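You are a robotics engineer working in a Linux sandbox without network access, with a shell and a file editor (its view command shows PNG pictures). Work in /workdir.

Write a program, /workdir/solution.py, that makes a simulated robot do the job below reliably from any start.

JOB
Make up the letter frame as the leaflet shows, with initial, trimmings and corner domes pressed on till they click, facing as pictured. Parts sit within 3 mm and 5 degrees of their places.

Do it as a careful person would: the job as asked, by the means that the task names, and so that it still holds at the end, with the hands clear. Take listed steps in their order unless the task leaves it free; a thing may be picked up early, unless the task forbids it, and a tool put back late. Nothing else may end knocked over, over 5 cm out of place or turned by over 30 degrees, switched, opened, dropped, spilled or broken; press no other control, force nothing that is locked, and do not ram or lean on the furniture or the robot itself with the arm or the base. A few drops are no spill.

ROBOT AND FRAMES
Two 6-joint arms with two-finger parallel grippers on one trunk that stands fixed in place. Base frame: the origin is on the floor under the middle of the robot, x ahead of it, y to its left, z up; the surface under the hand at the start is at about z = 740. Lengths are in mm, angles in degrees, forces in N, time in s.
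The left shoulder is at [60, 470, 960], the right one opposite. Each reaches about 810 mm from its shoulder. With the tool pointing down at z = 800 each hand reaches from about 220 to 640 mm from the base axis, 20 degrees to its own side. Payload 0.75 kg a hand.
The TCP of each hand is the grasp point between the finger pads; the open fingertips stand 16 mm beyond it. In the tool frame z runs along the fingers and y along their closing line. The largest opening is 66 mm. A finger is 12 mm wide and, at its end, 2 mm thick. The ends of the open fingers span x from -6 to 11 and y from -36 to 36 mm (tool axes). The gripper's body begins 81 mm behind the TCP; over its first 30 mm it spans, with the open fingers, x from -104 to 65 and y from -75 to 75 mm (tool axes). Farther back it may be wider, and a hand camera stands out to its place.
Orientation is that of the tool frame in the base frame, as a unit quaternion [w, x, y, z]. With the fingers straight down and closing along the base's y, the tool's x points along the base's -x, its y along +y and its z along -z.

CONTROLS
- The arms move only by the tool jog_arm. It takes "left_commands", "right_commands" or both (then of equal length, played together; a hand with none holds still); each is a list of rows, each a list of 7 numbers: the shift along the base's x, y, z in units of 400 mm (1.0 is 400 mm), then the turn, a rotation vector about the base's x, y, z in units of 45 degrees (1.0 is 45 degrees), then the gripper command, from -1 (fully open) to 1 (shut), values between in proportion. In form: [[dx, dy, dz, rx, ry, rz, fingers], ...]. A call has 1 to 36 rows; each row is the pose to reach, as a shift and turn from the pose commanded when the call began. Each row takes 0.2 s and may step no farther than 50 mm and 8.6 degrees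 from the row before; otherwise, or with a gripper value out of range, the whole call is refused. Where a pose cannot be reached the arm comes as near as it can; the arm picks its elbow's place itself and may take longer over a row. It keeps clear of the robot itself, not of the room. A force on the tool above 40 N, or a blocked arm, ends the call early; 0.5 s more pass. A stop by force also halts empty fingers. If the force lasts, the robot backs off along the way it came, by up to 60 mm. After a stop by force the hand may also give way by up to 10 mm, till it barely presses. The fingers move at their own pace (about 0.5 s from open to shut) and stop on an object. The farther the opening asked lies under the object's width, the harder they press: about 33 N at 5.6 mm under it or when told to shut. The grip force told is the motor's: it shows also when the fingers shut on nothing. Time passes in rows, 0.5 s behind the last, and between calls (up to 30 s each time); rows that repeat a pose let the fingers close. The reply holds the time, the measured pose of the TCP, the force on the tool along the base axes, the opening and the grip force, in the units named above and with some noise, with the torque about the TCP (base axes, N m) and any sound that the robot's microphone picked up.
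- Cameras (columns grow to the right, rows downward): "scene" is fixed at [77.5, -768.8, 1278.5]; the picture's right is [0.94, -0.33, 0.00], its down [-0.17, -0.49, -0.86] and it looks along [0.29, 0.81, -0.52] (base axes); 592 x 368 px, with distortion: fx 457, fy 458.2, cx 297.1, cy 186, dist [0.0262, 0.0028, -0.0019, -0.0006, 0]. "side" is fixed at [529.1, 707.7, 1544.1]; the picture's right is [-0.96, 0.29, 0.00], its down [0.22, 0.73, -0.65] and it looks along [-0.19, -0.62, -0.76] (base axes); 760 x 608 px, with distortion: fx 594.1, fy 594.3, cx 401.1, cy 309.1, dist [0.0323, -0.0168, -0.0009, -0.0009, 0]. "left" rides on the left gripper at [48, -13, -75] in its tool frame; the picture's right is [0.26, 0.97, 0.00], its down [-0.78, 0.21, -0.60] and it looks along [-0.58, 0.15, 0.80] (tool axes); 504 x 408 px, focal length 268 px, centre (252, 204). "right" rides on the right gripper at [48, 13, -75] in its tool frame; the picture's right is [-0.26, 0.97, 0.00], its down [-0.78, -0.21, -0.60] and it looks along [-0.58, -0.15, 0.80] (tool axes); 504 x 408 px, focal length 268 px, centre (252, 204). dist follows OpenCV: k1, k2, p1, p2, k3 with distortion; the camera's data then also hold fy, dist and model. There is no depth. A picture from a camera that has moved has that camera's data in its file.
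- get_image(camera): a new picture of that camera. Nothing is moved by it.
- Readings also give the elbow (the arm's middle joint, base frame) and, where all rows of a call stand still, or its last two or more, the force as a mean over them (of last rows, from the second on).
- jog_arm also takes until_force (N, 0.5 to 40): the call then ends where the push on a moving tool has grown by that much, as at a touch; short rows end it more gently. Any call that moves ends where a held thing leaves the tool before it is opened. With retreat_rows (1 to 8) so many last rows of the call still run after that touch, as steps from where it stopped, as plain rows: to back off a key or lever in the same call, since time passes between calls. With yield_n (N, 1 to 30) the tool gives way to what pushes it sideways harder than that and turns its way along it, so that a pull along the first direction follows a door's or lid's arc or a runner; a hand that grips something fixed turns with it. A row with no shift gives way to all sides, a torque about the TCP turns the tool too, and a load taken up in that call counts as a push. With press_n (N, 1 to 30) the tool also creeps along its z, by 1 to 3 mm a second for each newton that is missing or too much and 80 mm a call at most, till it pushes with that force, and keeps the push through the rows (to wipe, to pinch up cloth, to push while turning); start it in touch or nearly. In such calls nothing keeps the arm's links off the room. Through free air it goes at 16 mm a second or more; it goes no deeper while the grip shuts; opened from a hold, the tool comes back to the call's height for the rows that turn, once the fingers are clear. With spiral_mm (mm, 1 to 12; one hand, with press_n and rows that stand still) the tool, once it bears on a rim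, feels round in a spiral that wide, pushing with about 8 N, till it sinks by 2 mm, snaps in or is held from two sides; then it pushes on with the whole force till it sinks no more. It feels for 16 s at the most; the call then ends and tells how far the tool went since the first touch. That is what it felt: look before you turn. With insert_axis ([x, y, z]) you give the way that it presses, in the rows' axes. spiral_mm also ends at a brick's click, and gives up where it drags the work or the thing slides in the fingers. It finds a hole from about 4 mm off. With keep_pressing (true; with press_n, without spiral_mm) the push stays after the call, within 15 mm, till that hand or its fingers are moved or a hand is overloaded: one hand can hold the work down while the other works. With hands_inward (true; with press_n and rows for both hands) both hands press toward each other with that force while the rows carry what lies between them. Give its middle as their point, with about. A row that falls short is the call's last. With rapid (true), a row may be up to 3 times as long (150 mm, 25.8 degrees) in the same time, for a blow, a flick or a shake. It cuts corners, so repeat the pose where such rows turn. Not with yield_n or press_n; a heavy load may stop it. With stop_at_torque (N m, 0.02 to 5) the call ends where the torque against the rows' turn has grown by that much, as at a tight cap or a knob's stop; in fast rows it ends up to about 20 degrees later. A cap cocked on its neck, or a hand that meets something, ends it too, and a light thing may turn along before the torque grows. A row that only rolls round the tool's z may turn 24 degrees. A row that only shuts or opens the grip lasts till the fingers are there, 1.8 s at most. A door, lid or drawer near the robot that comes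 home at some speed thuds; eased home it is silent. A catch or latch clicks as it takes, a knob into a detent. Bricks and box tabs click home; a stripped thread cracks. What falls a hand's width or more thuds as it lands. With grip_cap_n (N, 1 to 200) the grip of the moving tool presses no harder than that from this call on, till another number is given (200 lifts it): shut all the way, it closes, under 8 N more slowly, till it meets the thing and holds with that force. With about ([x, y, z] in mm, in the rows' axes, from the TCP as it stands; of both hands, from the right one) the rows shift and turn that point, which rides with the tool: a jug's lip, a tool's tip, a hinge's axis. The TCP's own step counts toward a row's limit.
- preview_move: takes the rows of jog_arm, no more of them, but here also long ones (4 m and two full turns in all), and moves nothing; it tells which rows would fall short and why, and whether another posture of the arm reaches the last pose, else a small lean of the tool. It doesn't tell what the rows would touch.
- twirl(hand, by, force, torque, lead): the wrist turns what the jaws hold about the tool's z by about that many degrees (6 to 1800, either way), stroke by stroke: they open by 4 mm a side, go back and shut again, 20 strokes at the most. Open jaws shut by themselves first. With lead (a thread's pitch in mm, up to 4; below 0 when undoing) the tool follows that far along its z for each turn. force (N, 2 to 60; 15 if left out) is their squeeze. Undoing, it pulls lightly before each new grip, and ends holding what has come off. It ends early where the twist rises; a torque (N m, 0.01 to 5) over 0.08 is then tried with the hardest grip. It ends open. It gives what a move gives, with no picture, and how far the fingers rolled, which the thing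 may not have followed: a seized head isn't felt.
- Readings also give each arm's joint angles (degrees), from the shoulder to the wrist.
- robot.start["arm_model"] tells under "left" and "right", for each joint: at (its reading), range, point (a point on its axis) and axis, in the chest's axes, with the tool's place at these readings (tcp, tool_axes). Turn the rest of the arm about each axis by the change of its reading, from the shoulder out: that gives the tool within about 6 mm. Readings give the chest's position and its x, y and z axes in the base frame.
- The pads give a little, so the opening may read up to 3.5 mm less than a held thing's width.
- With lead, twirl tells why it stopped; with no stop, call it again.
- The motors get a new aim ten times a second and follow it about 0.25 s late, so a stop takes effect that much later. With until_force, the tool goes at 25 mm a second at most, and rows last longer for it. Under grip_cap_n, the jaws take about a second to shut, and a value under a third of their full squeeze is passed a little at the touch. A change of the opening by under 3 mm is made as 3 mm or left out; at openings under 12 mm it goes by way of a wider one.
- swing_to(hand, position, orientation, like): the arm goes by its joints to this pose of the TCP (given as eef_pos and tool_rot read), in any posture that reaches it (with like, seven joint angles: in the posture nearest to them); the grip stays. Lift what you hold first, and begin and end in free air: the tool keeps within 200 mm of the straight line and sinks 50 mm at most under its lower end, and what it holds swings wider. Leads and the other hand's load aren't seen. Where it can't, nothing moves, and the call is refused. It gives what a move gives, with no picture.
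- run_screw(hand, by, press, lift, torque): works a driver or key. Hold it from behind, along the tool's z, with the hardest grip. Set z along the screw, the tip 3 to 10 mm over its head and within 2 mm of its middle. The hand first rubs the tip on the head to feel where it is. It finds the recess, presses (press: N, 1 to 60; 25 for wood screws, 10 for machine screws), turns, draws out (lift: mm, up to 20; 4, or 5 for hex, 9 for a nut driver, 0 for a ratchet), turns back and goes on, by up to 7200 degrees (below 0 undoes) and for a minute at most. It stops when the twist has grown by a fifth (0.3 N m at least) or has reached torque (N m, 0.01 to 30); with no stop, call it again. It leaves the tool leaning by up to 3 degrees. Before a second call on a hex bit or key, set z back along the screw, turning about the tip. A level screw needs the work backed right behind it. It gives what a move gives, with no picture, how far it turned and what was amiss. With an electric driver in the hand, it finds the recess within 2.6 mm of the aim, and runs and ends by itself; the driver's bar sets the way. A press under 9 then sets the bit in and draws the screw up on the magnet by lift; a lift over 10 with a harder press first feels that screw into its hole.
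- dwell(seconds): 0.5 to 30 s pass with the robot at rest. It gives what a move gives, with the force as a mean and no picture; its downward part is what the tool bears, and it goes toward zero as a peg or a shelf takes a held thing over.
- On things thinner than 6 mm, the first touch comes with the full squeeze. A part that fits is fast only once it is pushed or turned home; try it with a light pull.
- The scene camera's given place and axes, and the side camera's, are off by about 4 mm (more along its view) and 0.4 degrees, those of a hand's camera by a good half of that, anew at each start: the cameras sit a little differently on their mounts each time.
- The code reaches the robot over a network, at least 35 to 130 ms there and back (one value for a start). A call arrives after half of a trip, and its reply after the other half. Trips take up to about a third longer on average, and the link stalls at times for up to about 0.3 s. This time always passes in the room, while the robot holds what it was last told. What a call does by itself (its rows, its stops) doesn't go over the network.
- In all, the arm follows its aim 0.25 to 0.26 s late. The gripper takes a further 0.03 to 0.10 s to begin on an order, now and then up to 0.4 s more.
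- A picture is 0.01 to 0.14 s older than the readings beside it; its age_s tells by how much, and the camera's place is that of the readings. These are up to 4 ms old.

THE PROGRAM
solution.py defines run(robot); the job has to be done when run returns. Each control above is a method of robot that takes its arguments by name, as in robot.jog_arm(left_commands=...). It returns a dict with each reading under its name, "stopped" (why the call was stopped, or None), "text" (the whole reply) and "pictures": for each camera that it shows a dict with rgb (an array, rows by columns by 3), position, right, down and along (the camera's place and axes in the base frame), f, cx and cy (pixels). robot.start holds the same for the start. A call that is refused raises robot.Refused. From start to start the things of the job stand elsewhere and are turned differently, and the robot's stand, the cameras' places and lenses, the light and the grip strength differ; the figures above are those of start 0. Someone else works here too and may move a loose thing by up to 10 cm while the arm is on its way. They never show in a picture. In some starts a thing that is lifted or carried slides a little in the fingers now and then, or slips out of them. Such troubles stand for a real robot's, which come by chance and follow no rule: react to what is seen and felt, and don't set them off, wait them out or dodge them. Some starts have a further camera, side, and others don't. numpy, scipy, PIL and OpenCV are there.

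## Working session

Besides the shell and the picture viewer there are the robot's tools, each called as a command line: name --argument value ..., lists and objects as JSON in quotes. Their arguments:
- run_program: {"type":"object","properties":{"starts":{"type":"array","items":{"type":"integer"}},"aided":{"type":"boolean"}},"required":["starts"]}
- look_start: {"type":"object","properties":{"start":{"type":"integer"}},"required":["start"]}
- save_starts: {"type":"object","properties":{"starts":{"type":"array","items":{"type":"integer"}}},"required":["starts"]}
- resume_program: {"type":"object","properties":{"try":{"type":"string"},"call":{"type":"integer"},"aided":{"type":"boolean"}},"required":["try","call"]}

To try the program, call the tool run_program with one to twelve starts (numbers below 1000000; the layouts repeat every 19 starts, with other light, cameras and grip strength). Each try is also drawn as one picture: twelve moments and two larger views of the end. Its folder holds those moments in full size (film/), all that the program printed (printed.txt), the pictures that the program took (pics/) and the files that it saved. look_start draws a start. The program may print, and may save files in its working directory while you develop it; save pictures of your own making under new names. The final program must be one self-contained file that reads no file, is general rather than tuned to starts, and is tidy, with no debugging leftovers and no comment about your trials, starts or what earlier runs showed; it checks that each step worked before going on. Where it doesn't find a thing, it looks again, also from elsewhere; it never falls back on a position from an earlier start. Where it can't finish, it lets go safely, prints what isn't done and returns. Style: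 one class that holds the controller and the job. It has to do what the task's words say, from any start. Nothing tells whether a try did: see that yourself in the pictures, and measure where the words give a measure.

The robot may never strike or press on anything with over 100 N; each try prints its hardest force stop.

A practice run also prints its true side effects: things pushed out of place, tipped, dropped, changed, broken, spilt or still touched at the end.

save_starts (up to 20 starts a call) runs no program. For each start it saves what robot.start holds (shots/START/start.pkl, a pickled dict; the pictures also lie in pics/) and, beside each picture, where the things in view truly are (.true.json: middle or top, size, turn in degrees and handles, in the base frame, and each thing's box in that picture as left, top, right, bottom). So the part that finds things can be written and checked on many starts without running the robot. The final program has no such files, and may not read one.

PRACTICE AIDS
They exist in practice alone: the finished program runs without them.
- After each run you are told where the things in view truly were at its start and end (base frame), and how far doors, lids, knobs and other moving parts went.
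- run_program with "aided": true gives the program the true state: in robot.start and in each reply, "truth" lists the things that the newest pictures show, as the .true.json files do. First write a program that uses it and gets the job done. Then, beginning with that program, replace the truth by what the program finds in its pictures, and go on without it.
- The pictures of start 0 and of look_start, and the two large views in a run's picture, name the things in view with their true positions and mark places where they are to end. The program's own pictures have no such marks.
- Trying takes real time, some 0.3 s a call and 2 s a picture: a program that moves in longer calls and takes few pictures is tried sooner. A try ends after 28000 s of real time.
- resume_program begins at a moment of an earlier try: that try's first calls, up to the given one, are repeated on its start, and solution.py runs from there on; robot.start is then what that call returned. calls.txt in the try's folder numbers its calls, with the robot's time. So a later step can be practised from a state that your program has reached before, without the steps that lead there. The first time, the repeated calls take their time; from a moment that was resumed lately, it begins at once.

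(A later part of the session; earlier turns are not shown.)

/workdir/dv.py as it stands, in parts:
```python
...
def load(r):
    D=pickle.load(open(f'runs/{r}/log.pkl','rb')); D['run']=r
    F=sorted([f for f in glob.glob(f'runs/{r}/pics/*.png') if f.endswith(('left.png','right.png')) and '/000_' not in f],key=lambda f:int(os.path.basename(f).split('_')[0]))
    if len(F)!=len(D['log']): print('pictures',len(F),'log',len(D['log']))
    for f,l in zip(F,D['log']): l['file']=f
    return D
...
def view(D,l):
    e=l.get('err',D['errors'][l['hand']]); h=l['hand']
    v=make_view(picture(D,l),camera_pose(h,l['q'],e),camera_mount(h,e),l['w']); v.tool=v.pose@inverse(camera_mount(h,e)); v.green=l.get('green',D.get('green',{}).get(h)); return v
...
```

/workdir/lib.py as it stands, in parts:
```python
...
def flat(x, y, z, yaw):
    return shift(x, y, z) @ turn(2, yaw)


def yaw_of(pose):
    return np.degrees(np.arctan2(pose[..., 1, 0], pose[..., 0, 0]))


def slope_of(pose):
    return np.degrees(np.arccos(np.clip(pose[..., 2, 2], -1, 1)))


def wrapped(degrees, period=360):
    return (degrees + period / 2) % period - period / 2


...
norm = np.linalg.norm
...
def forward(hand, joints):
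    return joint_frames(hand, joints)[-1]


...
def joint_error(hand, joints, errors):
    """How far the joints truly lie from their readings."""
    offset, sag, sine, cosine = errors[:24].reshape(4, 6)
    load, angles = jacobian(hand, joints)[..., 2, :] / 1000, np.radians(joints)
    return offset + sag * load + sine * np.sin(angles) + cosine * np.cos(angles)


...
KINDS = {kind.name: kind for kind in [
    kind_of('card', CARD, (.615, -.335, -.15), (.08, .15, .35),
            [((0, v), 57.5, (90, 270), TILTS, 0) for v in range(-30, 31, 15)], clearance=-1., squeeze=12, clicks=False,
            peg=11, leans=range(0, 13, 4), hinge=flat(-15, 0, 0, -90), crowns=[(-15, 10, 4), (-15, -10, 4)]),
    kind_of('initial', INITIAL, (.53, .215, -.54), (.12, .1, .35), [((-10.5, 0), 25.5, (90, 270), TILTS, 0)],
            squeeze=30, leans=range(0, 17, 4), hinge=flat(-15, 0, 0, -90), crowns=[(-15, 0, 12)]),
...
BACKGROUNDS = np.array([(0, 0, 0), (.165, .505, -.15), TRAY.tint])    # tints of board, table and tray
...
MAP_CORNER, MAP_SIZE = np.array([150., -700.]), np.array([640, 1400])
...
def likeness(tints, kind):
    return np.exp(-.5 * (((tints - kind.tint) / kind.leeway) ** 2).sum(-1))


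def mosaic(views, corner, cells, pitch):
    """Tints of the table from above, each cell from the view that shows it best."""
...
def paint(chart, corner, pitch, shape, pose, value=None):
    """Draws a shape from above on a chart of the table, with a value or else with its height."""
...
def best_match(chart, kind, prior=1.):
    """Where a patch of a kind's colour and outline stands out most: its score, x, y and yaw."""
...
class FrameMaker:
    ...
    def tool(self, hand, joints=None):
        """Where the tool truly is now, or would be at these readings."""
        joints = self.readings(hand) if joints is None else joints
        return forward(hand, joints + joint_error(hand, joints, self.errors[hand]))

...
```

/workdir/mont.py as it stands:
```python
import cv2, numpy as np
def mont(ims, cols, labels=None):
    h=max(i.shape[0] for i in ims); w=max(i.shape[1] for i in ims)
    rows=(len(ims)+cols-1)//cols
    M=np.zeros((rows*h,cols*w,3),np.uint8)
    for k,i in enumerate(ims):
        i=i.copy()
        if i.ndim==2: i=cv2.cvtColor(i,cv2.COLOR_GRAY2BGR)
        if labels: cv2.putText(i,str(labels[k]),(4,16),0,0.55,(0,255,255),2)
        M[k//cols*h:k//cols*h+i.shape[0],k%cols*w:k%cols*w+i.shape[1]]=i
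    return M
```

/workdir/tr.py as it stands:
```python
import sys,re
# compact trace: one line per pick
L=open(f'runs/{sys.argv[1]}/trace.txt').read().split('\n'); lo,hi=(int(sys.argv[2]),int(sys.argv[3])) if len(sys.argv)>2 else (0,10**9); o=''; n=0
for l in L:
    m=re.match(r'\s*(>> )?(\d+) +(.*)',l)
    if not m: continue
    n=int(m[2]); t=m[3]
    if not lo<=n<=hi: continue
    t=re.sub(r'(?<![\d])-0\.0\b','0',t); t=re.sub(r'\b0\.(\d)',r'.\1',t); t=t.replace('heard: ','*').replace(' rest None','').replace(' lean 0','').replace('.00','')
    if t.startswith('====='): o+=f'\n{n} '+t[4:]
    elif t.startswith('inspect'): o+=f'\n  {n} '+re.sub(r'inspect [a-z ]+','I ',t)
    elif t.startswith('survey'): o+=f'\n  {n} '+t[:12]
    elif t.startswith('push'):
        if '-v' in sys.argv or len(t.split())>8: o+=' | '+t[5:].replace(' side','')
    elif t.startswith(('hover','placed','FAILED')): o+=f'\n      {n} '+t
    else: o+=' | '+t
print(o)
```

```bash
cd /workdir && python3 tr.py 023_start56 | cut -c1-400 | grep -v "^  [0-9]* I [^|]*$" | sed -e 's/ rest (lean  False)//; s/above \(left\|right\)/ab/; s/plan right/R/; s/plan left/L/; s/ | truth ([^|]*)//' | awk 'length>0' | head -170
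```

```text
 | left 12 rms .21 [.8 -1.1 1.0 -.7 .4 -1.1 .0 -1.1 1.5 -.1 -.9 0] [-.8 -.2 -.9 .0 .1 .0] | right 12 rms .20 [-.9 .7 -.3 1.8 0 -4.4 0 1.9 -2.8 .6 1.0 .0] [-.4 2.2 5.0 .1 .1 -.1] | board [586.1 70.7 747.9] -89.90
  129 survey True 
129 = card [.0 18.0] cpu 41
  132 I .74 .83 [425.5 122.6 740.0] 6.07 [-.5 .6] | L 6.08 tilt  rest ([425.5 122.6 740.0] -74.90) | ab .41 [1.4 .9] -.03
  138 I .75 .82 [425.4 122.5 740.0] 6.01 [-.1 -.1] | askew .75 [425.7 123.1 750.3] .36 9.94 | L  tilt 5 rest ([425.7 123.1 740.0] -74.90) | ab .84 [.2 -.5] | shut 57.60 .78 [.0 0] .24
      167 hover .80 [-.1 .3] .32 .04 57.60 | down 10.88
  182 I .67 .77 [428.6 120.2 750.0] -75.16 [2.9 -2.9] | askew .76 [428.6 120.7 750.3] .11 .20
  190 I .85 .81 [428.6 121.1 750.0] -74.80 [0 .8] | L 2.12 tilt 30 | ab .80 [-.2 -.2] .12 | rise .77 | shut 57.20 .76 [1.0 .6] -1.07
      223 hover .69 [-.2 .2] -.14 -.11 57.20 | at [.8 -1.0 .8] | -2.3/6 -2.2/9 -3.2/9 -3.7/9 -10.7/11 -9.9/3 [-.3 1.1] | set 0 0 1.07 0 | bedded .74 [.4 .8 .0 .5 .8 .1] .27
242 = initial [.0 18.0] cpu 53
  245 I .67 .66 [430.3 6.5 740.0] 153.88 [2.3 .5] | L 2.85 tilt 35 | ab .70 [-.4 -.9] -.39 | rise 1.24 | shut 24.10 .66 [-1.1 -1.1] -5.35 | stopped in row 4 (left hand): the held thing left the tool; the commanded pose is now the measured one | STOP the left arm was stopped: stopped in row 4 (left hand): the held thing left the tool; the commanded pose is now the
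  285 I .66 .64 [426.5 9.0 740.0] 152.21 [-5.1 1.1] | askew .69 [426.3 8.6 740.3] .60 .08
  293 I .53 .83 [425.9 7.9 740.0] 151.79 [-.6 -1.1] | L 2.86 tilt 35 | ab .69 [-.7 -.5] -.10 | rise 1 | shut 25.90 .38 [1.8 .0] -2.12
      323 hover .82 [-.1 .0] -.21 -.03 25.90 | at [.4 -.2 -2.8] | -.6/7 -3.8/10 -3.9/10 -4.1/14 -4.2/14 -4.1/16 -4.6/16 -4.7/18 -3.1/4 [1.0 -.5] | set 0 0 -.49 0 | unsure .60 [-.5 2.1 .0] -.73
      352 placed .76 [.4 .2 .0] -.29 | *snap | -1.2/7 -1.3/7 -1.6/12 -1.7/16 -1.8/18 -2.7/17 -1.9/1 [.7 -.3] | pressed left 1.62 .70 [.2 -.4] (0 0) -1.32 1
      372 placed .68 [-.2 -.8 1.5] .28
372 = yellow bead [-30.0 -47.0] cpu 60
  376 I .44 .95 [477.7 -284.7 744.0] -47.05 [1.7 1.3] | R 4.27 tilt  rest ([386.3 -34.7 740.0] -119.90) | ab .94 [1.2 .1]  | rise .11 | shut 16.90 .73 [-.3 -.1] 2.11
      404 hover .65 [-.1 1.0] -2.26 .31 16.90 | down .59
  428 I .18 -.03 [380.0 -247.0 744.0] 3.55 [-9.7 3.4] | askew .17 [370.3 -246.4 751.8] 94.77 -1.81
  435 I .14 -.60 [392.0 -209.5 740.0] 10.41 [11.9 37.6]
  460 survey True 
  464 I .24 .94 [387.9 -33.5 740.0] -121.95 [1.9 .5] | L .27 tilt 15 | ab .92 [.3 -.5]  | rise .66 | shut 16.90 .77 [.2 -.1] -.72
      486 hover .51 [.5 -.6] -2.46 .60 16.90 | at [1.0 .1 2.0] | *snap | -3.2/6 -7.2/4 -7.7/7 -8.8/10 -8.7/3 [-.8 .7] | set 0 0 .22 2
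      501 placed .96 [0 .3 .0] 1
501 = white bead [.0 -47.0] cpu 74
  505 I .72 .95 [530.5 -165.4 744.0] -147.81 [.5 .6] | R 4.50 tilt 5 rest ([386.3 -34.7 740.0] -89.90) | ab .93 [.7 -.2] 1 | rise -.03 | shut 16.90 .75 [.5 -.4] -.09
      542 hover .71 [-.1 .1] .19 -.31 16.90 | down -1.60
  553 I .29 .94 [386.1 -33.8 740.0] -88.51 [-.2 .9] | L .47 tilt 20 | ab .95 [.8 -.7] -1 | rise .54 | shut 16.60 .70 [1.4 0] -.43
      585 hover .82 [-.1 .0] .44 .36 16.60 | at [.1 -.1 -1.9] | set 0 0 4.56 2
      603 hover .78 [.1 .1] -.64 .97 16.60 | at [2.7 -.1 .7] | -4.2/2 -6.4/4 -7.0/5 -7.5/10 -7.6/13 -7.7/14 -7.8/19 -7.9/20 -7.9/21 -7.5/7 [-.8 .8] | set 1.70 0 -.13 2
      623 placed .94 [1.0 1.5 .0] -2 | *snap | -.4/9 -.5/12 -.6/15 -1.0/17 -1.8/22 -1.0/1 [.8 -.2] | pressed left .65 .94 [.7 -.8] (0 0) -1.37 3
      648 placed .94 [.0 .0 1.5] 
648 = blue bead [30.0 -47.0] cpu 79
  652 I .47 .94 [415.4 -229.9 744.0] -55.86 [3.4 .1] | R 2.88 tilt 40 | ab .93 [1.7 1.5] -2 | rise .90 | shut 16.90 .71 [1.2 .3] .74
      683 hover .73 [-.3 .0] .28 .92 16.90 | at [.9 -.4 .8] | *snap | -4.5/3 -6.1/3 -6.3/8 -6.4/9 -6.4/11 -6.5/13 -7.3/16 -7.1/2 [-.3 .5] | set 0 0 .50 4
      711 placed .93 [-1.2 1.0 .0] -3 | straighten left .92 3
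      731 placed .94 [.5 .2 .0] 1
731 = large rose [67.0 43.0] cpu 81
  735 I .57 .88 [534.2 -223.8 744.0] -86.93 [2.2 .2] | R 18.21 tilt  rest ([386.3 -34.7 740.0] -149.90) | ab .83 [.5 .2] -.33 | rise .33 | shut 27 .69 [.0 -.4] -.02
      759 hover .64 [.1 -.1] -.17 .07 27 | down -.77
  773 I .35 .78 [386.2 -34.8 740.0] -149.83 [-.1 -.1] | L 14.21 tilt 50 | ab .55 [.7 -.6] -.35 | rise 1.31 | shut 26.60 .59 [3.6 .5] -.35
      798 hover .71 [.1 .0] -.12 .06 26.60 | at [.6 -.6 .2] | *snap | -.4/5 -.7/8 -1.3/9 -5.0/7 -6.2/11 -6.1/-0 [1.1 .1] | set 0 0 1 5
      815 placed .61 [.6 .4 .0] .88
815 = small rose [50.0 8.0] cpu 86
  820 I .69 .86 [470.9 -168.7 744.0] -56.30 [.9 -.7] | R 6.71 tilt  rest ([386.3 -34.7 740.0] -59.90) | ab .85 [.6 -.1] -.70 | rise .01 | shut 21.20 .73 [.8 -.7] -.19
      843 hover .74 [0 .2] -.12 .02 21.20 | down -.70
  866 I .42 .83 [386.7 -33.2 740.0] -59.50 [.3 1.5] | L 2.71 tilt 35 | ab .62 [1.2 -.2] .79 | rise .88 | shut 21.20 .70 [0 -.2] .71
      896 hover .76 [.0 0] .02 -.30 21.20 | at [-.6 -.7 .3] | *snap | -3.9/2 -5.2/5 -5.5/5 -6.4/7 -6.4/3 [1.2 .2] | set 0 0 .83 6
      914 placed .69 [.5 1.0 .0] -.53
914 = medium rose [74.0 -19.0] cpu 89
  918 I .41 .89 [481.4 -342.7 744.0] -76.94 [1.4 1.3] | R 6.08 tilt  rest ([481.4 -342.7 744.0] 150.10) | ab .85 [1.3 .4] -.22 | rise .73 | shut 23.80 .70 [.4 -.3] .08
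      958 hover .64 [-.2 .2] .17 .01 23.80 | down .65
  973 I .41 .89 [479.6 -343.1 744.0] 150.38 [-1.8 -.4] | R 2.08 tilt 35 | ab .73 [1.0 .4] -.79 | rise .88 | shut 23.40 .73 [.3 -.6] -.28
      1001 hover .64 [0 -.1] -.05 .08 23.40 | at [-.4 -1.4 0] | set 0 0 6.04 6
      1023 hover .41 [1.4 .4] -8.47 -1.10 23.80 | at [10.1 .0 31.9] | -2.3/0 -3.1/1 -3.9/1 -3.9/2 -20.1/0 -14.4/1 -23.4/-1 -22.7/0 -14.2/0 [1.4 .7] | set 1.70 0 16.24 6
      1040 hover .42 [1.5 .3] -9.31 -2.05 23.80 | at [-2.1 .6 4.7] | 0/-1 -1.6/0 11.4/0 4.1/1 3.8/1 13.2/-0 [2.8 3.4] | set -1.70 0 15.45 6
      1064 hover .44 [1.6 .1] -9.09 -.59 23.80 | at [4.3 3.3 25.7] | -17.0/-2 -12.6/-1 -12.0/0 -17.0/-1 -12.6/0 -8.4/1 [1.1 .1] | set .50 1.70 20.07 6
      1088 hover .42 [1.6 .3] -9.76 -.52 23.80 | at [12.1 -1.2 62.8] | -6.4/-0 7.0/-1 -9.8/0 -4.4/-1 -11.4/-2 -22.3/-2 -25.0/-1 -27.5/-2 -34.0/-1 -45.0/-2 -49.7/-1 -56.6/-2 -61.4/-0 -61.3/1 -51.3/-3 [-1.7 -2.2] | set .50 -1.70 8.55 6
      1122 hover .41 [1.5 .1] -8.50 -2.20 23.80 | at [17.7 1.8 55.9] | -9.6/0 -9.8/3 -19.5/1 -27.1/2 -34.4/1 -37.9/2 -38.5/2 -41.7/1 -44.0/2 -51.4/1 -53.7/1 -57.5/2 -58.3/1 -58.6/2 -61.4/6 -61.3/6 -61.6/7 -61.4/4 -55.8/2 [-2.9 -3.5] | set 3.40 0 1.42 6 | unsure .21 [-1.0 -.9 0] 4.61 | unsure .46 [-9.6 8.3 .0] -146.86 | unsure .39 [-4.2 4.2 .0] -177.88
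  1170 I .22 .74 [575.7 6.1 747.9] -90.39 [8.4 9.5] | askew .72 [574.9 5.6 748.4] .68 .44
  1177 I .22 .70 [575.3 6.2 747.9] -90.62 [-.5 .1] | R 3.84 tilt 40 | ab .74 [-.5 -.4] .20 | rise 1.02 | shut 24.10 .67 [.2 .0] -.09
      1217 hover .72 [0 .1] -.18 -.03 24.10 | at [1.2 .8 1.3] | set 0 0 8.18 6
      1228 hover .69 [0 .0] .18 .29 24.10 | at [-1.3 1.0 .2] | *snap | -2.7/4 -5.0/6 -5.2/9 -5.2/9 -6.2/12 -6.1/6 [1.7 .1] | set -1.70 0 1.06 7
      1251 placed .66 [-.9 1.5 .0] -1.11
1251 = small rose [-52.0 -4.0] cpu 102
  1254 I .72 .88 [601.2 -336.1 744.0] 53.52 [1.2 -.1] | R 4.51 tilt  rest ([386.3 -34.7 740.0] -89.90) | ab .84 [-.4 -.2] -1 | rise .42 | shut 21.20 .63 [-.3 -.2] -.06
      1298 hover .68 [.0 0] -.18 .17 21.20 | down -1.99
  1321 I .41 .83 [384.7 -35.6 740.0] -89.04 [-1.6 -.9] | L .50 tilt 20 | ab .78 [.4 -.5] -.18 | rise .64 | shut 21.20 .60 [2.1 .1] .29
      1346 hover .60 [.1 0] -.43 -.68 21.20 | at [1.3 -.3 1.1] | *snap | -2.3/5 -2.7/6 -3.8/6 -7.4/6 -7.6/10 -7.8/11 -8.6/14 -8.3/4 [.2 .6] | set 0 0 -.56 8
      1362 placed .79 [.2 .6 .0] .71
1362 = large rose [-67.0 -43.0] cpu 105
  1366 I .48 .89 [419.4 -287.6 744.0] -16.99 [3.4 .4] | R 4.16 tilt 5 rest ([386.3 -4.7 740.0] -89.90) | ab .83 [.8 .8] .04 | rise .27 | shut 26.60 .61 [.1 .3] .81
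      1403 hover .58 [-.1 .0] .17 .08 26.60 | down -.04
  1420 I .26 .78 [387.6 -4.6 740.0] -89.74 [1.3 .1] | L .11 tilt 10 | ab .71 [-.1 -.2] -.10 | rise .49 | shut 27.40 .55 [.3 .0] -.38
      1447 hover .54 [.0 .1] -.26 .33 27.40 | at [-.7 .5 -1.0] | *snap | set 0 0 .02 9
      1460 placed .81 [-.4 -.2 .0] .30
1460 = butterfly [-62.0 40.0] cpu 109
  1464 I .30 .68 [597.7 -278.0 744.0] -121.81 [3.7 2.0] | R 7.74 tilt 5 rest ([386.3 -34.7 740.0] -179.90) | ab .69 [.1 0] -.32 | rise .53 | shut 25.90 .58 [-.1 .3] .40
      1490 hover .50 [-.1 .3] .21 .65 25.60 | down -.26
  1514 I .23 .72 [385.5 -33.8 740.0] -178.91 [-.8 .9] | L 3.66 tilt 30 | ab .56 [.3 -1.1] -.03 | rise .93 | shut 38.50 .68 [2.5 .1] .78
      1539 hover .63 [.1 -.1] .10 .01 38.50 | at [-.4 1.2 -1.0] | set 0 0 5.43 9
      1553 hover .62 [-.1 .2] .33 -.07 39.20 | at [1.5 -.8 2.2] | *snap | -3.5/4 -3.7/8 -8.0/6 -8.9/8 -9.0/4 [.2 .9] | set 1.70 0 .33 10 | unsure .59 [.1 .9 .0] .66
      1570 placed .70 [.2 .4 .0] .52
1570 = leaf sprig [59.0 -50.0] cpu 116
  1576 I .50 .76 [591.2 -161.7 744.0] -36.66 [1.2 .3] | R 9.29 tilt 25 rest ([386.3 -4.7 740.0] .10) | ab .76 [.3 -.7] -.18 | rise .48 | shut 14 .72 [.2 -.3] -3.88
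      1613 hover .92 [.0 .1] -.87 -.51 14 | down -.13
  1630 I .31 .85 [385.4 -5.9 740.0] 4.97 [-.9 -1.3] | L 3.04 tilt 40 | ab .73 [.9 .3] .05 | rise 1.17 | shut 14 .85 [1.1 -.1] -5.51
      1654 hover .96 [0 .0] -.01 .27 14 | at [.3 -.4 -.5] | *snap | -.3/5 -.5/6 -4.6/6 -5.8/10 -5.4/1 [1.0 .3] | set 0 0 .77 11
      1674 placed .65 [1.4 1.0 .0] 6.06 | straighten left 6.42 -6.06
      1692 placed .62 [1.6 .9 .0] 6.15 | straighten left 6.42 -6.15 | unsure .60 [1.7 .4 .0] 6.32
      1712 placed .64 [.5 .1 .0] 6.81 | straighten left 5.83 -6.81
      1727 placed .65 [1.4 .1 .0] 6.26 | straighten left 6.41 -6.26 | unsure .58 [1.9 .0 .0] 6.36
      1746 placed .64 [.3 -.7 .0] 6.83 | straighten left 5.83 -6.83
      1764 placed .62 [1.7 -.2 .0] 6.25 | straighten left 6.41 -6.25 | unsure .57 [2.3 .4 .0] 5.88
      1781 placed .62 [.5 -.1 .0] 6.86 | straighten left 5.83 -6.86
      1799 placed .63 [1.6 .7 .0] 6.32 | straighten left 6.41 -6.32 | unsure .60 [1.9 1.0 .0] 6.27
      1816 placed .62 [.3 .5 .0] 6.81 | straighten left 5.83 -6.81
      1831 placed .62 [1.8 .3 .0] 6.14 | straighten left 6.42 -6.14
      1843 FAILED the leaf sprig is on its peg but would not turn
1843 = long moulding [.0 79.0] cpu 125
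  1847 I .73 .84 [488.0 225.2 740.0] 3.24 [6.0 1.2] | L 29.46 tilt 35 rest (lean 16 True) | ab .62 [-.9 .2] -.18 | rise .53 | shut 20.90 .71 [.4 -.1] .42
      1877 hover .77 [0 -.1] .06 .19 20.90 | felt 1.72
      1894 hover .76 [.0 .2] -.16 .26 20.90 | at [-.4 -.7 -4.2] | set 0 0 14.83 11 | bedded .71 [-.3 .4 -.9 -.3 1.4 -2.3] .52
1914 = long moulding [.0 -79.0] cpu 128
  1918 I .84 .85 [469.2 489.5 740.0] -.33 [-6.8 3.5] | L .52 tilt 5 | ab .78 [-1.1 -.3] .01 | rise .58 | shut 20.90 .76 [.6 -.2] -.02
      1942 hover .63 [.1 -.2] -.23 .03 20.90 | at [-.4 .1 1.0] | -2.3/6 -2.3/6 -2.3/8 -9.0/5 -14.8/4 -20.0/6 -19.4/1 [-.5 .9] | set 0 0 .05 11 | bedded .83 [.9 .7 -.7 .9 .4 .1] .31
1963 = short moulding [-104.0 .0] cpu 131
  1966 I .76 .82 [455.4 312.6 740.0] 176.59 [-.6 .6] | L .48 tilt 10 | ab .72 [-.2 .2] .04 | rise .65 | shut 20.90 .76 [-.1 -.2] -.11
      1996 hover .75 [0 -.1] -.19 - 20.90 | at [.3 -.5 .5] | -3.4/2 -6.0/4 -7.7/5 -8.0/5 -13.1/7 -13.4/5 [-.5 .5] | set 0 0 .37 11 | bedded .77 [-.7 .8 -.5 -.7 .6 -.2] 1.22
2017 = short moulding [104.0 .0] cpu 133
  2020 I .82 .84 [532.1 364.3 740.0] .53 [.1 2.3] | L 8.80 tilt  rest ([386.2 25.3 740.0] -179.90) | ab .73 [-.1 .1] .04 | rise .26 | shut 20.90 .69 [.6 .3] .48
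      2044 hover .63 [-.1 -.2] -.34 -.04 20.90 | down -.32
  2058 I .75 .82 [389.1 23.1 740.0] 1.35 [2.9 -2.2] | R 4.80 tilt 35 | ab .68 [.4 1.0] -.21 | rise .25 | shut 20.90 .59 [.0 .1] .49
      2085 hover .66 [-.1 .0] .06 -.10 20.90 | at [.2 1.2 2.8] | set 0 0 .59 11 | bedded .75 [-1.3 -.7 .3 -1.3 -.2 .2] .10
2101 = corner dome [-104.0 79.0] cpu 137
  2104 I .32 .71 [411.8 -171.5 744.0] 2.87 [1.8 2.5] | R 5.34 tilt  rest ([386.3 -34.7 740.0] -89.90) | ab .80 [.2 .6]  | rise -.22 | shut 14.80 .80 [.2 -.2] -
      2125 hover .82 [-.2 1.0] -.17  14.80 | down .32
  2143 I .24 .83 [386.6 -35.3 740.0] 4.45 [.3 -.6] | L 1.34 tilt 30 | ab .89 [.4 -.4] - | rise .86 | shut 14.80 .72 [1.6 -.3] 
      2179 hover .71 [.1 .0] -1.72 - 14.80 | felt .60 .80 [-.1 -.3]
      2191 hover .76 [-.1 -.1] .74  14.80 | at [-.1 .5 0] | -1.3/6 -1.6/7 -1.7/8 -1.8/12 -.4/1 [1.0 -.6] | set 0 0 5.17 11
      2206 hover .75 [0 0] -.25  14.80 | at [.1 .0 -3.5] | *snap | -1.2/4 -2.8/3 -3.0/6 -3.4/12 -3.4/13 -3.3/11 -4.3/15 -3.8/0 [.9 -.2] | set 1.70 0 -.82 12
      2223 placed .90 [.6 .1 .0] 
2223 = corner dome [104.0 79.0] cpu 140
  2227 I .30 .75 [474.5 -226.3 744.0] 4.25 [2.5 -.3] | R 28.13 tilt 55 | ab .73 [2.8 .6] - | rise 1.43 | shut 14.80 .67 [2.2 -.2] -
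      2254 hover .68 [.1 .0] -.06  14.80 | felt .82  [.0 .0]
      2274 hover .68 [.0 .1] -.10  14.80 | at [.2 -1.1 -1.3] | set 0 0 4.82 12
      2296 hover .58 [.5 .3] -5.50  14.80 | at [3.8 -.6 10.0] | -.8/2 -2.0/2 .3/2 -7.2/1 -6.0/2 -5.8/2 5.5/2 [2.9 2.3] | set 1.70 0 11.14 12
      2311 hover .65 [.5 .1] -2.90 - 14.80 | at [-1.5 -.5 -.7] | set -1.70 0 5.62 12
      2333 hover .57 [1.1 .1] -6.19 - 14.80 | at [2.9 2.0 10.4] | -5.9/2 -3.9/0 -5.7/-1 -6.1/-0 -7.6/2 -4.1/3 1.9/1 [2.1 1.9] | set .50 1.70 13.31 12
      2346 hover .67 [1.4 .3] -9.03  14.80 | at [9.0 -1.0 40.2] | -5.1/1 -6.1/1 -5.9/1 -11.2/1 -8.1/2 -8.1/1 3.1/2 [2.4 1.8] | set .50 -1.70 39.10 12
      2365 hover .64 [1.5 .3] -9.11 - 14.80 | at [14.3 .4 60.4] | -3.1/-0 -1.6/0 -3.8/-0 -2.4/2 -3.4/1 -2.4/1 8.9/1 [2.0 3.2] | set 3.40 0 64.97 12
      2390 hover .66 [1.2 .5] -9.13 - 14.80 | at [-.4 2.2 18.6] | -3.5/1 .2/3 -2.8/1 -4.6/2 -4.3/3 -5.1/1 -5.6/1 4.8/2 [4.7 1.0] | set -3.40 0 20.05 12
      2417 hover .63 [.7 -.1] -3.34  14.80 | down .57
  2430 I .27 .68 [473.4 -226.1 744.0] -2.44 [-1.1 .3] | R 28.13 tilt 55 | ab .65 [3.1 1.7]  | rise 1.74 | shut 14.80 .74 [.6 .2] 
      2469 hover .70 [.3 .2] -2.32  14.80 | felt 1.69  [.0 .0]
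      2489 hover .69 [.1 .1] .31 - 14.80 | at [.8 2.0 -.3] | set 0 0 6.46 12
      2511 hover .61 [.1 .3] .38  14.80 | at [2.3 -.5 -.1] | set 1.70 0 6.68 12
      2531 hover .68 [.1 .7] .20 - 14.80 | at [-1.7 -.3 -1.5] | -1.6/6 -2.7/5 -2.8/5 -4.6/8 -4.7/11 -4.8/9 -5.0/11 -5.0/10 -4.9/10 -4.8/6 -2.3/6 [1.2 1.4] | set -1.70 0 .75 12 | unsure .49 [.3 4.4 .0] 
      2553 placed .82 [.1 .4 .0] 4.15 | -2.4/10 -1.9/8 -2.6/14 -16.6/6 -16.3/6 -16.7/9 -16.9/9 -16.9/10 -16.8/8 -16.6/7 -10.9/4 [5.9 -6.2] | pressed right 15.68  [.0 .0] (0 0) -13.59 12
      2576 placed .74 [-1.3 1.2 1.5] - | -3.3/7 -4.0/8 -4.0/8 -4.2/4 -5.6/7 -5.7/7 -5.6/6 -6.7/9 -6.7/8 -6.7/7 -6.8/8 -1.2/2 [2.0 .6] | pressed right 15.68 .72 [.6 1.7] (1.70 0) -4 12
      2600 placed .78 [.4 1.3 1.5]  | *snap | pressed right 15.68 .71 [1.2 .3] (-1.70 0) -1.13 13
      2627 placed .84 [1.0 -.4 1.5] -
2627 = corner dome [-104.0 -79.0] cpu 147
  2630 I .29 .78 [538.3 -281.2 744.0] 8.09 [2.3 .8] | R 4.16 tilt 5 rest ([386.3 -4.7 740.0] -89.90) | ab .73 [.2 .5]  | rise .49 | shut 14.40 .56 [-.3 -.5] 
      2658 hover .57 [.1 .0] -2.60 - 14.40 | down -1.85
  2678 I .23 .74 [386.0 -4.2 740.0] -17.99 [-.2 .5] | L .11 tilt 10 | ab .83 [-.1 -.8] - | rise .35 | shut 14.80 .78 [.3 .2] -
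      2700 hover .67 [0 .1] -1.10  14.80 | felt .29 .79 [.2 .2]
      2716 hover .65 [-.2 -.1] 2.07 - 14.80 | at [.3 -.6 -.6] | *snap | -.9/3 -2.4/3 -4.5/2 -5.3/6 -5.4/8 -5.6/10 -5.7/12 -6.1/17 -6.0/18 -7.2/20 -6.9/2 [0 -.4] | set 0 0 -.82 14
      2735 placed .84 [.0 -.4 .0] 
2735 = corner dome [104.0 -79.0] cpu 150
  2740 I .29 .71 [422.7 -345.5 744.0] 4.73 [2.7 -1.5] | R .45 tilt 20 | ab .78 [1.1 1.0] - | rise .24 | shut 14.80 .54 [.6 -.2] 
      2762 hover .65 [-.1 .5] -2.04  14.80 | felt 1.33 .81 [-.1 .2]
      2770 hover .54 [0 -.1] -.54 - 14.80 | at [0 -.4 -1.7] | set 0 0 4.21 14
      2792 hover .64 [.2 0] -1.28 - 14.80 | at [1.2 -.2 -2.6] | *snap | -2.2/3 -4.4/3 -4.4/6 -4.6/10 -4.8/15 -4.8/16 -5.0/17 -5.9/15 -5.7/2 [.5 .4] | set 1.70 0 -1.47 15
      2810 placed .85 [.5 -1.3 .0] -
```

```bash
cd /workdir && ls runs/023_start56 && sed -n 1000,1030p runs/023_start56/calls.txt | cut -c1-200; python3 - <<'E'
from dv import *
D=load('023_start56')
for l in D['log']:
    if 995<l['n']<1125 or 2250<l['n']<2400: print(l['n'],l['tag'],l['hand'],l['q'],l['now'][l['hand']+'_elbow'])
D=load('023_start49')
for l in D['log']:
    if 280<l['n']<390: print(l['n'],l['tag'],l['hand'],l['q'])
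print([ (j['range']) for j in pickle.load(open('shots/0/start.pkl','rb'))['arm_model']['right']['joints']] if 0 else pickle.load(open('shots/0/start.pkl','rb'))['arm_model']['right'])
E
```

```text
calls.txt
film
film.png
log.pkl
pics
printed.txt
solution.py
trace.txt
1000 1726.5 s dwell
1001 1726.6 s get_image
1002 1728.7 s jog_arm
1003 1729.9 s jog_arm
1004 1731.0 s jog_arm
1005 1732.0 s jog_arm
1006 1733.1 s jog_arm
1007 1734.1 s jog_arm
1008 1735.1 s jog_arm
1009 1736.1 s jog_arm
1010 1737.2 s jog_arm
1011 1738.2 s jog_arm
1012 1739.2 s jog_arm
1013 1740.2 s jog_arm
1014 1741.2 s jog_arm
1015 1742.2 s jog_arm
1016 1743.2 s jog_arm
1017 1744.3 s jog_arm
1018 1745.3 s jog_arm
1019 1746.3 s jog_arm
1020 1747.3 s jog_arm
1021 1748.9 s jog_arm
1022 1750.0 s dwell
1023 1750.2 s get_image
1024 1752.5 s jog_arm
1025 1754.5 s jog_arm
1026 1755.5 s jog_arm
1027 1756.5 s jog_arm
1028 1757.6 s jog_arm
1029 1758.6 s jog_arm
1030 1759.6 s jog_arm
996 grip right [ 31.8   44.29  88.87 -37.22  66.28 136.52] [274.1, -337.0, 1133.3]
1001 set_on_pegs right [43.71 58.54 49.19 -4.69 37.17  9.41] [266.9, -271.9, 1066.0]
1023 set_on_pegs right [43.72 62.06 48.2  -4.79 35.78  9.51] [272.1, -268.1, 1048.1]
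1040 set_on_pegs right [43.34 71.08 25.84 -2.5  53.86  6.5 ] [279.9, -262.0, 1001.0]
1064 set_on_pegs right [43.3  71.12 22.92 -1.69 59.02  4.93] [280.9, -261.9, 1000.9]
1088 set_on_pegs right [43.62 71.4  24.57 -2.8  56.75  7.21] [280.2, -261.1, 999.0]
1122 set_on_pegs right [43.23 68.87 30.2  -2.8  51.51  7.21] [280.2, -264.0, 1013.0]
2254 feel_goal right [ 38.08  63.21  46.69 -24.81  16.18  31.  ] [291.9, -288.0, 1042.0]
2274 set_on_pegs right [ 38.55  67.05  44.5  -25.37  15.68  31.33] [294.0, -283.0, 1022.1]
2296 set_on_pegs right [ 38.01  67.22  44.42 -25.3   15.8   31.5 ] [296.0, -284.9, 1021.1]
2311 set_on_pegs right [ 37.85  70.09  34.37 -14.45  26.06  20.74] [298.9, -284.0, 1006.0]
2333 set_on_pegs right [ 38.01  67.46  41.83 -18.77  20.11  25.03] [296.1, -285.0, 1020.1]
2346 set_on_pegs right [ 38.08  70.35  33.87 -14.31  27.16  20.7 ] [298.1, -283.0, 1004.9]
2365 set_on_pegs right [ 37.58  70.75  27.21 -11.1   31.48  17.21] [300.1, -285.0, 1003.0]
2390 set_on_pegs right [ 37.77  70.73  23.13 -11.69  31.91  18.02] [298.9, -285.0, 1002.9]
281 grip left [ -67.95   53.73   74.01   54.6    51.61 -108.9 ]
284 grip left [ -67.97   53.49   74.05   54.61   51.59 -108.92]
288 feel_goal left [-45.58  64.21  39.79  36.93  48.49 -77.3 ]
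308 set_on_pegs left [-45.04  66.91  39.58  36.78  47.36 -77.51]
323 set_on_pegs left [-45.23  68.41  36.29  35.62  48.19 -76.78]
339 set_on_pegs left [-45.    68.07  37.17  34.88  48.18 -75.14]
350 set_on_pegs left [-44.98  67.41  37.22  34.11  48.51 -75.01]
363 set_on_pegs left [-44.98  66.47  41.07  37.29  45.58 -77.61]
388 set_on_pegs left [-45.09  70.62  31.58  33.38  51.07 -74.82]
{'at': [50.85, 11.25, 0.0, 80.79, 0.01, 88.57, 50.72], 'range': [[-175.0, 175.0], [-104.0, 70.0], [0.0, 0.0], [2.0, 178.0], [-175.0, 175.0], [-105.0, 126.0], [-175.0, 175.0]], 'point': [[60.0, -470.0, -48.1], [60.0, -470.0, 0.0], [60.0, -470.0, 0.0], [133.8, -379.3, 282.6], [260.0, -224.3, 275.5], [323.1, -146.8, 272.0], [322.4, -147.7, 167.2]], 'axis': [[0.0, 0.0, 1.0], [-0.7755, 0.6314, 0.0], [0.0, 0.0, 0.0], [-0.7755, 0.6314, 0.0], [0.631, 0.775, -0.0356], [-0.7754, 0.6314, 0.0001], [-0.0068, -0.0081, -0.9999]], 'slides': [False, False, False, False, False, False, False], 'tcp': [321.9, -148.5, 72.2], 'tool_axes': [[-1.0, -0.0014, 0.006], [-0.0014, 1.0, -0.0081], [-0.006, -0.0081, -1.0]]}
```

```bash
cd /workdir && cat > t50.py <<'E'
from dv import *
NM={'card':'mount card','initial':'dotted initial'}
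import collections
R=collections.defaultdict(list)
for r in ['023_start39','023_start49','023_start56','023_start51','022_start30','022_start20','022_start23','022_start24','022_start27','022_start34']:
    D=load(r); g=yaw_of(D['board'])+90; prev=None
    for i,l in enumerate(D['log']):
        if l['held'] and not D['log'][i-1]['held']:
            h=l['hand']; tool=forward(h,l['q']+joint_error(h,l['q'],l['err'])); P=tool@l['held'][1]; nm=l['held'][0]
            def tr(l,P):
                T=[t for t in l['truth'] or [] if t['name']==NM.get(nm,nm)]
                if not T: return None
                t=min(T,key=lambda t:norm(np.array(t['centre'])-P[:3,3])); return t if norm(np.array(t['centre'])-P[:3,3])<30 else None
            t=tr(l,P)
            if t is None: continue
            p=KINDS[nm].period or 360
            a,b=D['log'][i-2],D['log'][i-1]; tb=forward(h,b['q']+joint_error(h,b['q'],b['err'])); P0=tb@l['held'][1]; t0,t1=tr(a,P0),tr(b,P0)
            R[nm].append(f"{r[-2:]}:{l['n']} err {wrapped(yaw_of(P)-g-t['yaw'],p):.1f} turn {(t1['yaw']-t0['yaw']) if t0 and t1 else '?'} tilt {t['tilt']}/{slope_of(P):.0f}")
for k,v in R.items(): print(k,' | '.join(v))
E
python3 t50.py
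```

```text
card 39:155 err 0.2 turn 0.0 tilt 1/1 | 49:163 err -0.2 turn 0.0 tilt 1/1 | 49:207 err 0.1 turn 0.0 tilt 9/9 | 56:167 err 0.4 turn 0.0 tilt 2/2 | 56:223 err -1.2 turn -2.0 tilt 1/1 | 30:169 err -0.5 turn 0.0 tilt 1/0 | 30:362 err -0.1 turn 360.0 tilt 13/13 | 20:372 err -0.0 turn 0.0 tilt 1/1 | 23:194 err 0.2 turn 0.0 tilt 1/1 | 24:178 err 0.3 turn -1.0 tilt 2/1 | 27:173 err 0.1 turn 0.0 tilt 1/1 | 34:199 err 1.1 turn 0.0 tilt 2/1
large rose 39:840 err -0.0 turn 1.0 tilt 1/1 | 39:1071 err 0.1 turn 1.0 tilt 1/2 | 39:1108 err -0.1 turn 0.0 tilt 0/0 | 49:713 err -0.7 turn -1.0 tilt 1/1 | 49:1190 err 1.0 turn -1.0 tilt 2/1 | 49:1228 err 0.1 turn 0.0 tilt 1/1 | 56:759 err 0.2 turn 0.0 tilt 1/1 | 56:798 err -0.9 turn 1.0 tilt 1/1 | 56:1403 err 0.1 turn 1.0 tilt 1/1 | 56:1447 err -0.9 turn 0.0 tilt 1/1
small rose 39:883 err -0.1 turn 1.0 tilt 1/1 | 39:986 err -0.1 turn 0.0 tilt 1/1 | 39:1027 err 0.8 turn -1.0 tilt 1/2 | 49:757 err 0.3 turn -1.0 tilt 1/1 | 49:807 err 1.9 turn 0.0 tilt 1/1 | 49:1090 err 6.9 turn 0.0 tilt 4/0 | 56:843 err -0.8 turn 0.0 tilt 2/1 | 56:896 err 0.9 turn 0.0 tilt 1/1 | 56:1298 err -1.1 turn 0.0 tilt 1/1 | 56:1346 err -0.2 turn 0.0 tilt 1/1 | 34:997 err 0.1 turn -1.0 tilt 1/1
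medium rose 39:933 err 0.0 turn 1.0 tilt 1/1 | 49:902 err -0.0 turn 0.0 tilt 2/2 | 49:950 err 0.1 turn -1.0 tilt 1/1 | 56:958 err -0.2 turn 0.0 tilt 1/2 | 56:1001 err -0.2 turn -1.0 tilt 1/1 | 56:1217 err -0.0 turn 0.0 tilt 0/0
leaf sprig 39:1254 err 7.0 turn 0.0 tilt 1/1 | 39:1301 err 3.9 turn 0.0 tilt 1/1 | 56:1613 err -4.1 turn 0.0 tilt 1/1 | 56:1654 err -6.9 turn 1.0 tilt 1/1 | 51:187 err -7.7 turn 0.0 tilt 1/0 | 51:228 err -4.7 turn -2.0 tilt 1/0 | 51:298 err -8.9 turn 0.0 tilt 0/0 | 51:335 err -0.2 turn 0.0 tilt 0/0 | 51:379 err 4.4 turn 1.0 tilt 1/1
long moulding 39:1351 err 0.1 turn 0.0 tilt 1/1 | 39:1393 err 0.4 turn 0.0 tilt 1/1 | 56:1877 err -0.1 turn 0.0 tilt 17/17 | 56:1942 err -0.1 turn 0.0 tilt 1/1
short moulding 39:1447 err 0.0 turn 0.0 tilt 1/1 | 39:1517 err 0.2 turn 0.0 tilt 1/1 | 56:1996 err 0.5 turn 0.0 tilt 1/1 | 56:2044 err 0.5 turn 1.0 tilt 1/1 | 56:2085 err 0.1 turn 1.0 tilt 1/1
corner dome 39:1572 err 69.1 turn 1.0 tilt 1/1 | 39:1649 err 81.3 turn 1.0 tilt 1/1 | 39:1723 err 77.3 turn 1.0 tilt 2/2 | 39:1773 err 171.9 turn 0.0 tilt 1/1 | 39:1855 err 79.3 turn 0.0 tilt 1/1 | 56:2125 err 89.9 turn 0.0 tilt 2/2 | 56:2179 err -175.9 turn 0.0 tilt 1/1 | 56:2254 err 90.9 turn 0.0 tilt 1/1 | 56:2469 err 117.0 turn 0.0 tilt 1/1 | 56:2658 err 95.0 turn 0.0 tilt 1/1 | 56:2700 err 166.2 turn 0.0 tilt 1/1 | 56:2762 err 91.9 turn 0.0 tilt 1/1
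initial 49:251 err 0.2 turn 1.0 tilt 1/1 | 49:288 err 0.9 turn -6.0 tilt 8/9 | 56:323 err 0.2 turn -2.0 tilt 1/1 | 30:422 err 0.0 turn 2.0 tilt 2/2 | 30:482 err 2.6 turn -5.0 tilt 9/9 | 30:711 err -0.3 turn -6.0 tilt 9/9 | 30:879 err -0.0 turn -3.0 tilt 12/13 | 20:476 err 1.0 turn -2.0 tilt 1/1 | 23:241 err 0.6 turn -3.0 tilt 2/1 | 24:225 err -0.1 turn -3.0 tilt 1/1 | 27:369 err -0.1 turn 0.0 tilt 1/1 | 27:425 err 0.8 turn -1.0 tilt 1/1 | 34:248 err 1.1 turn 0.0 tilt 1/1
```

```bash
cd /workdir && cat > t51.py <<'E'
from dv import *
rows=[]
for r in ['023_start39','023_start49','023_start56','023_start51','022_start30','022_start20','022_start23','022_start24','022_start27','022_start34','022_start22','022_start25','022_start26','022_start31','022_start32']:
    D=load(r); V=[view(D,l) for l in D['log'] if l['tag']=='survey'][:7]
    chart=mosaic(V,MAP_CORNER,tuple(MAP_SIZE//2),2.)
    t=[t for t in D['start'] if 'initial' in t['name']][0]; c=np.array(t['centre'][:2]); k=KINDS['initial']
    w=np.float32(norm(chart.grid-c,axis=-1)<20); m=best_match(chart,k,w); o=best_match(chart,k,(1-w)*(norm(chart.grid-c,axis=-1)>50)*(chart.grid[...,1]>-450))
    ins=np.zeros(chart.free.shape,np.uint8); paint(ins,chart.corner,2.,k.shape,flat(m[1],m[2],0,m[3]),1); ins=cv2.erode(ins,np.ones((2,2)))
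    print(r,c,np.round(m,2),'other',np.round(o,2),'tint',np.median(chart.tints[ins>0],0))
    if r=='023_start39':
        im=np.zeros((*chart.free.shape,3),np.uint8); im[:]=np.clip((chart.tints*[200,200,100]+[80,80,128]),0,255)
        like=np.uint8(255*likeness(chart.tints,k)); cv2.imwrite('v/a.png',cv2.resize(np.vstack([im[::-1,::-1],cv2.merge([like]*3)[::-1,::-1]]),None,fx=1.6,fy=1.6))
E
python3 t51.py
```

```text
023_start39 [284. -64.] [  0.43 288.   -62.     0.  ] other [  0.49 314.   530.     0.  ] tint [ 0.54  0.3  -0.39]
023_start49 [420. -83.] [  0.66 420.   -86.   318.49] other [   0.5   314.   -332.    180.96] tint [ 0.5   0.26 -0.61]
023_start56 [431.   5.] [  0.58 428.     6.   152.01] other [   0.49  310.   -332.    180.96] tint [ 0.5   0.25 -0.58]
023_start51 [ 297. -131.] [   0.55  302.   -126.     94.1 ] other [  0.47 246.   434.     0.  ] tint [ 0.49  0.29 -0.6 ]
022_start30 [420. -83.] [  0.65 420.   -86.   318.49] other [   0.52  326.   -286.     21.72] tint [ 0.51  0.26 -0.64]
022_start20 [284. -64.] [  0.45 290.   -62.     0.  ] other [  0.48 318.   530.     0.  ] tint [ 0.52  0.32 -0.53]
022_start23 [356. -26.] [  0.66 348.   -30.   238.87] other [  0.52 362.   528.     0.  ] tint [ 0.48  0.24 -0.48]
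022_start24 [ 334. -106.] [   0.56  336.   -102.    108.58] other [   0.51  268.   -442.    180.96] tint [ 0.53  0.26 -0.33]
022_start27 [ 305. -103.] [   0.65  304.   -104.     21.72] other [   0.5   210.   -358.    173.72] tint [ 0.5   0.26 -0.61]
022_start34 [340. -17.] [  0.63 338.   -14.   260.59] other [   0.53  262.   -336.    180.96] tint [ 0.52  0.25 -0.39]
022_start22 [241. -18.] [  0.69 232.   -18.   144.77] other [  0.49 240.   532.     0.  ] tint [ 0.51  0.24 -0.61]
022_start25 [247. -26.] [  0.64 248.   -26.   166.49] other [  0.51 256.   530.   354.69] tint [ 0.47  0.26 -0.54]
022_start26 [320.   4.] [  0.66 320.     2.   152.01] other [   0.47  202.   -412.     94.1 ] tint [ 0.5   0.25 -0.62]
022_start31 [294. -78.] [  0.61 296.   -78.    21.72] other [  0.48 254.   430.   354.69] tint [ 0.49  0.27 -0.52]
022_start32 [ 297. -131.] [   0.58  302.   -128.     94.1 ] other [  0.48 252.   434.     0.  ] tint [ 0.46  0.28 -0.48]
```

View /workdir/v/a.png

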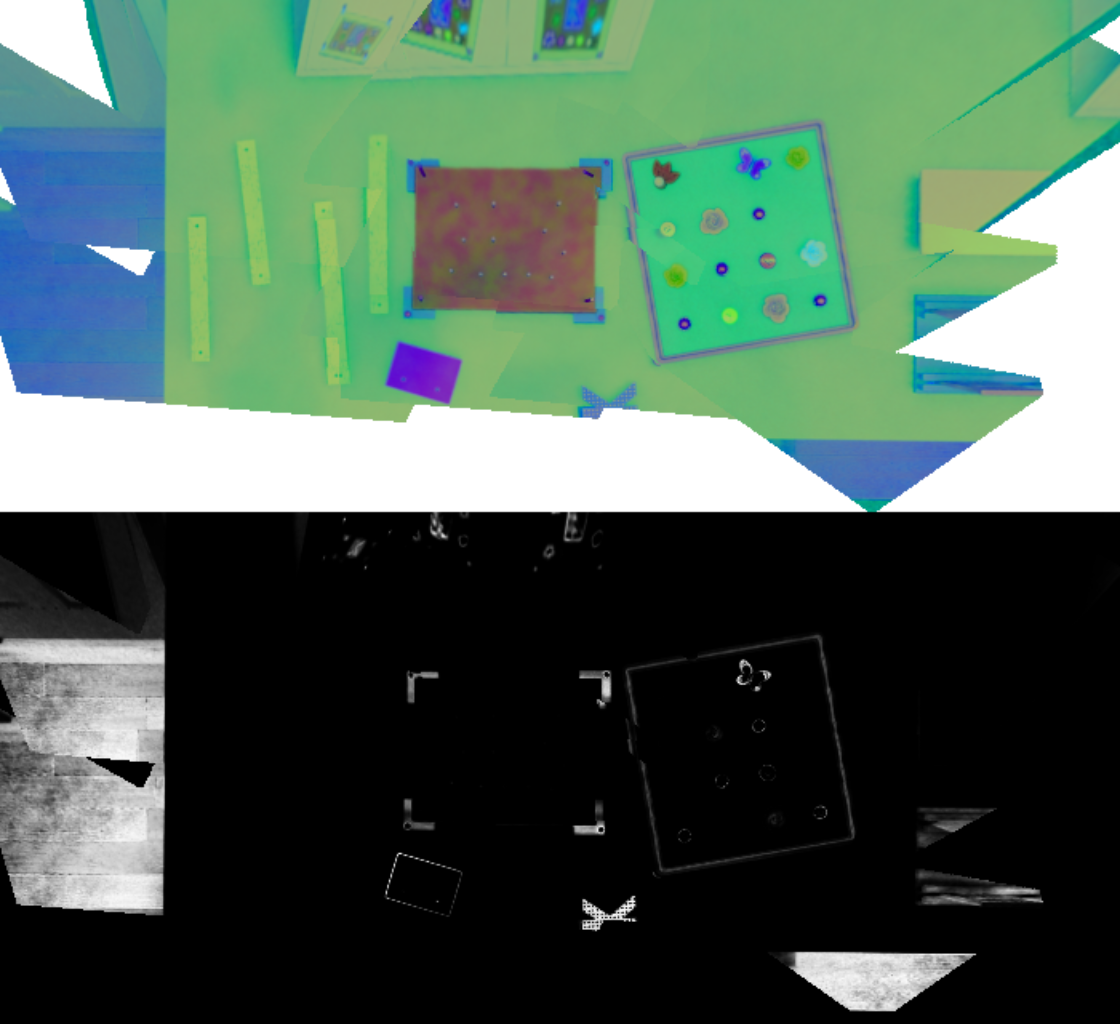

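```bash
cd /workdir && cat > t52.py <<'E'
from dv import *
ims=[]
for r in ['023_start39','023_start49','023_start56','023_start51','022_start23','022_start24','022_start27','022_start34','022_start22','022_start25','022_start26','022_start31']:
    D=load(r); V=[view(D,l) for l in D['log'] if l['tag']=='survey'][:7]
    chart=mosaic(V,MAP_CORNER,tuple(MAP_SIZE//2),2.)
    m=np.uint8(norm((chart.tints-BACKGROUNDS[1])*[1,1,.1],axis=-1)<.08); m=cv2.morphologyEx(m,cv2.MORPH_OPEN,np.ones((5,5)))
    n,lab,st,_=cv2.connectedComponentsWithStats(m); k=1+st[1:,4].argmax(); P=chart.grid[lab==k]; b=D['board'][:2,3]
    print(r,b.round(),'x',P[:,0].min(),'y',P[:,1].max(),'rel',(P[:,0].min()-b[0]).round(),(P[:,1].max()-b[1]).round(),'tray',(D['log'][-1]['tray'][:2,3]-b).round())
    im=np.uint8(np.clip((chart.tints*[200,200,100]+[80,80,128]),0,255)); im[lab==k]//=2; ims.append(im[::-1,::-1])
cv2.imwrite('v/a.png',cv2.resize(np.vstack([np.hstack(ims[i:i+3]) for i in range(0,12,3)]),None,fx=.6,fy=.6,interpolation=cv2.INTER_AREA))
E
python3 t52.py
```

```text
023_start39 [494.  67.] x 240.0 y 492.0 rel -254.0 425.0 tray [ -10. -293.]
023_start49 [590.  17.] x 336.0 y 442.0 rel -254.0 425.0 tray [ -20. -325.]
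023_start56 [586.  71.] x 342.0 y 496.0 rel -244.0 425.0 tray [ -80. -323.]
023_start51 [443. -25.] x 194.0 y 404.0 rel -249.0 429.0 tray [ -31. -281.]
022_start23 [534.  63.] x 278.0 y 490.0 rel -256.0 427.0 tray [ -78. -315.]
022_start24 [541. -74.] x 292.0 y 354.0 rel -249.0 428.0 tray [ -29. -330.]
022_start27 [488.  18.] x 238.0 y 442.0 rel -250.0 424.0 tray [-102. -316.]
022_start34 [535.  24.] x 286.0 y 458.0 rel -249.0 434.0 tray [ -27. -306.]
022_start22 [430.  72.] x 184.0 y 498.0 rel -246.0 426.0 tray [ -58. -278.]
022_start25 [440.  69.] x 192.0 y 494.0 rel -248.0 425.0 tray [   8. -317.]
022_start26 [489.  69.] x 240.0 y 496.0 rel -249.0 427.0 tray [ -33. -337.]
022_start31 [440. -30.] x 192.0 y 396.0 rel -248.0 426.0 tray [ -54. -288.]
```

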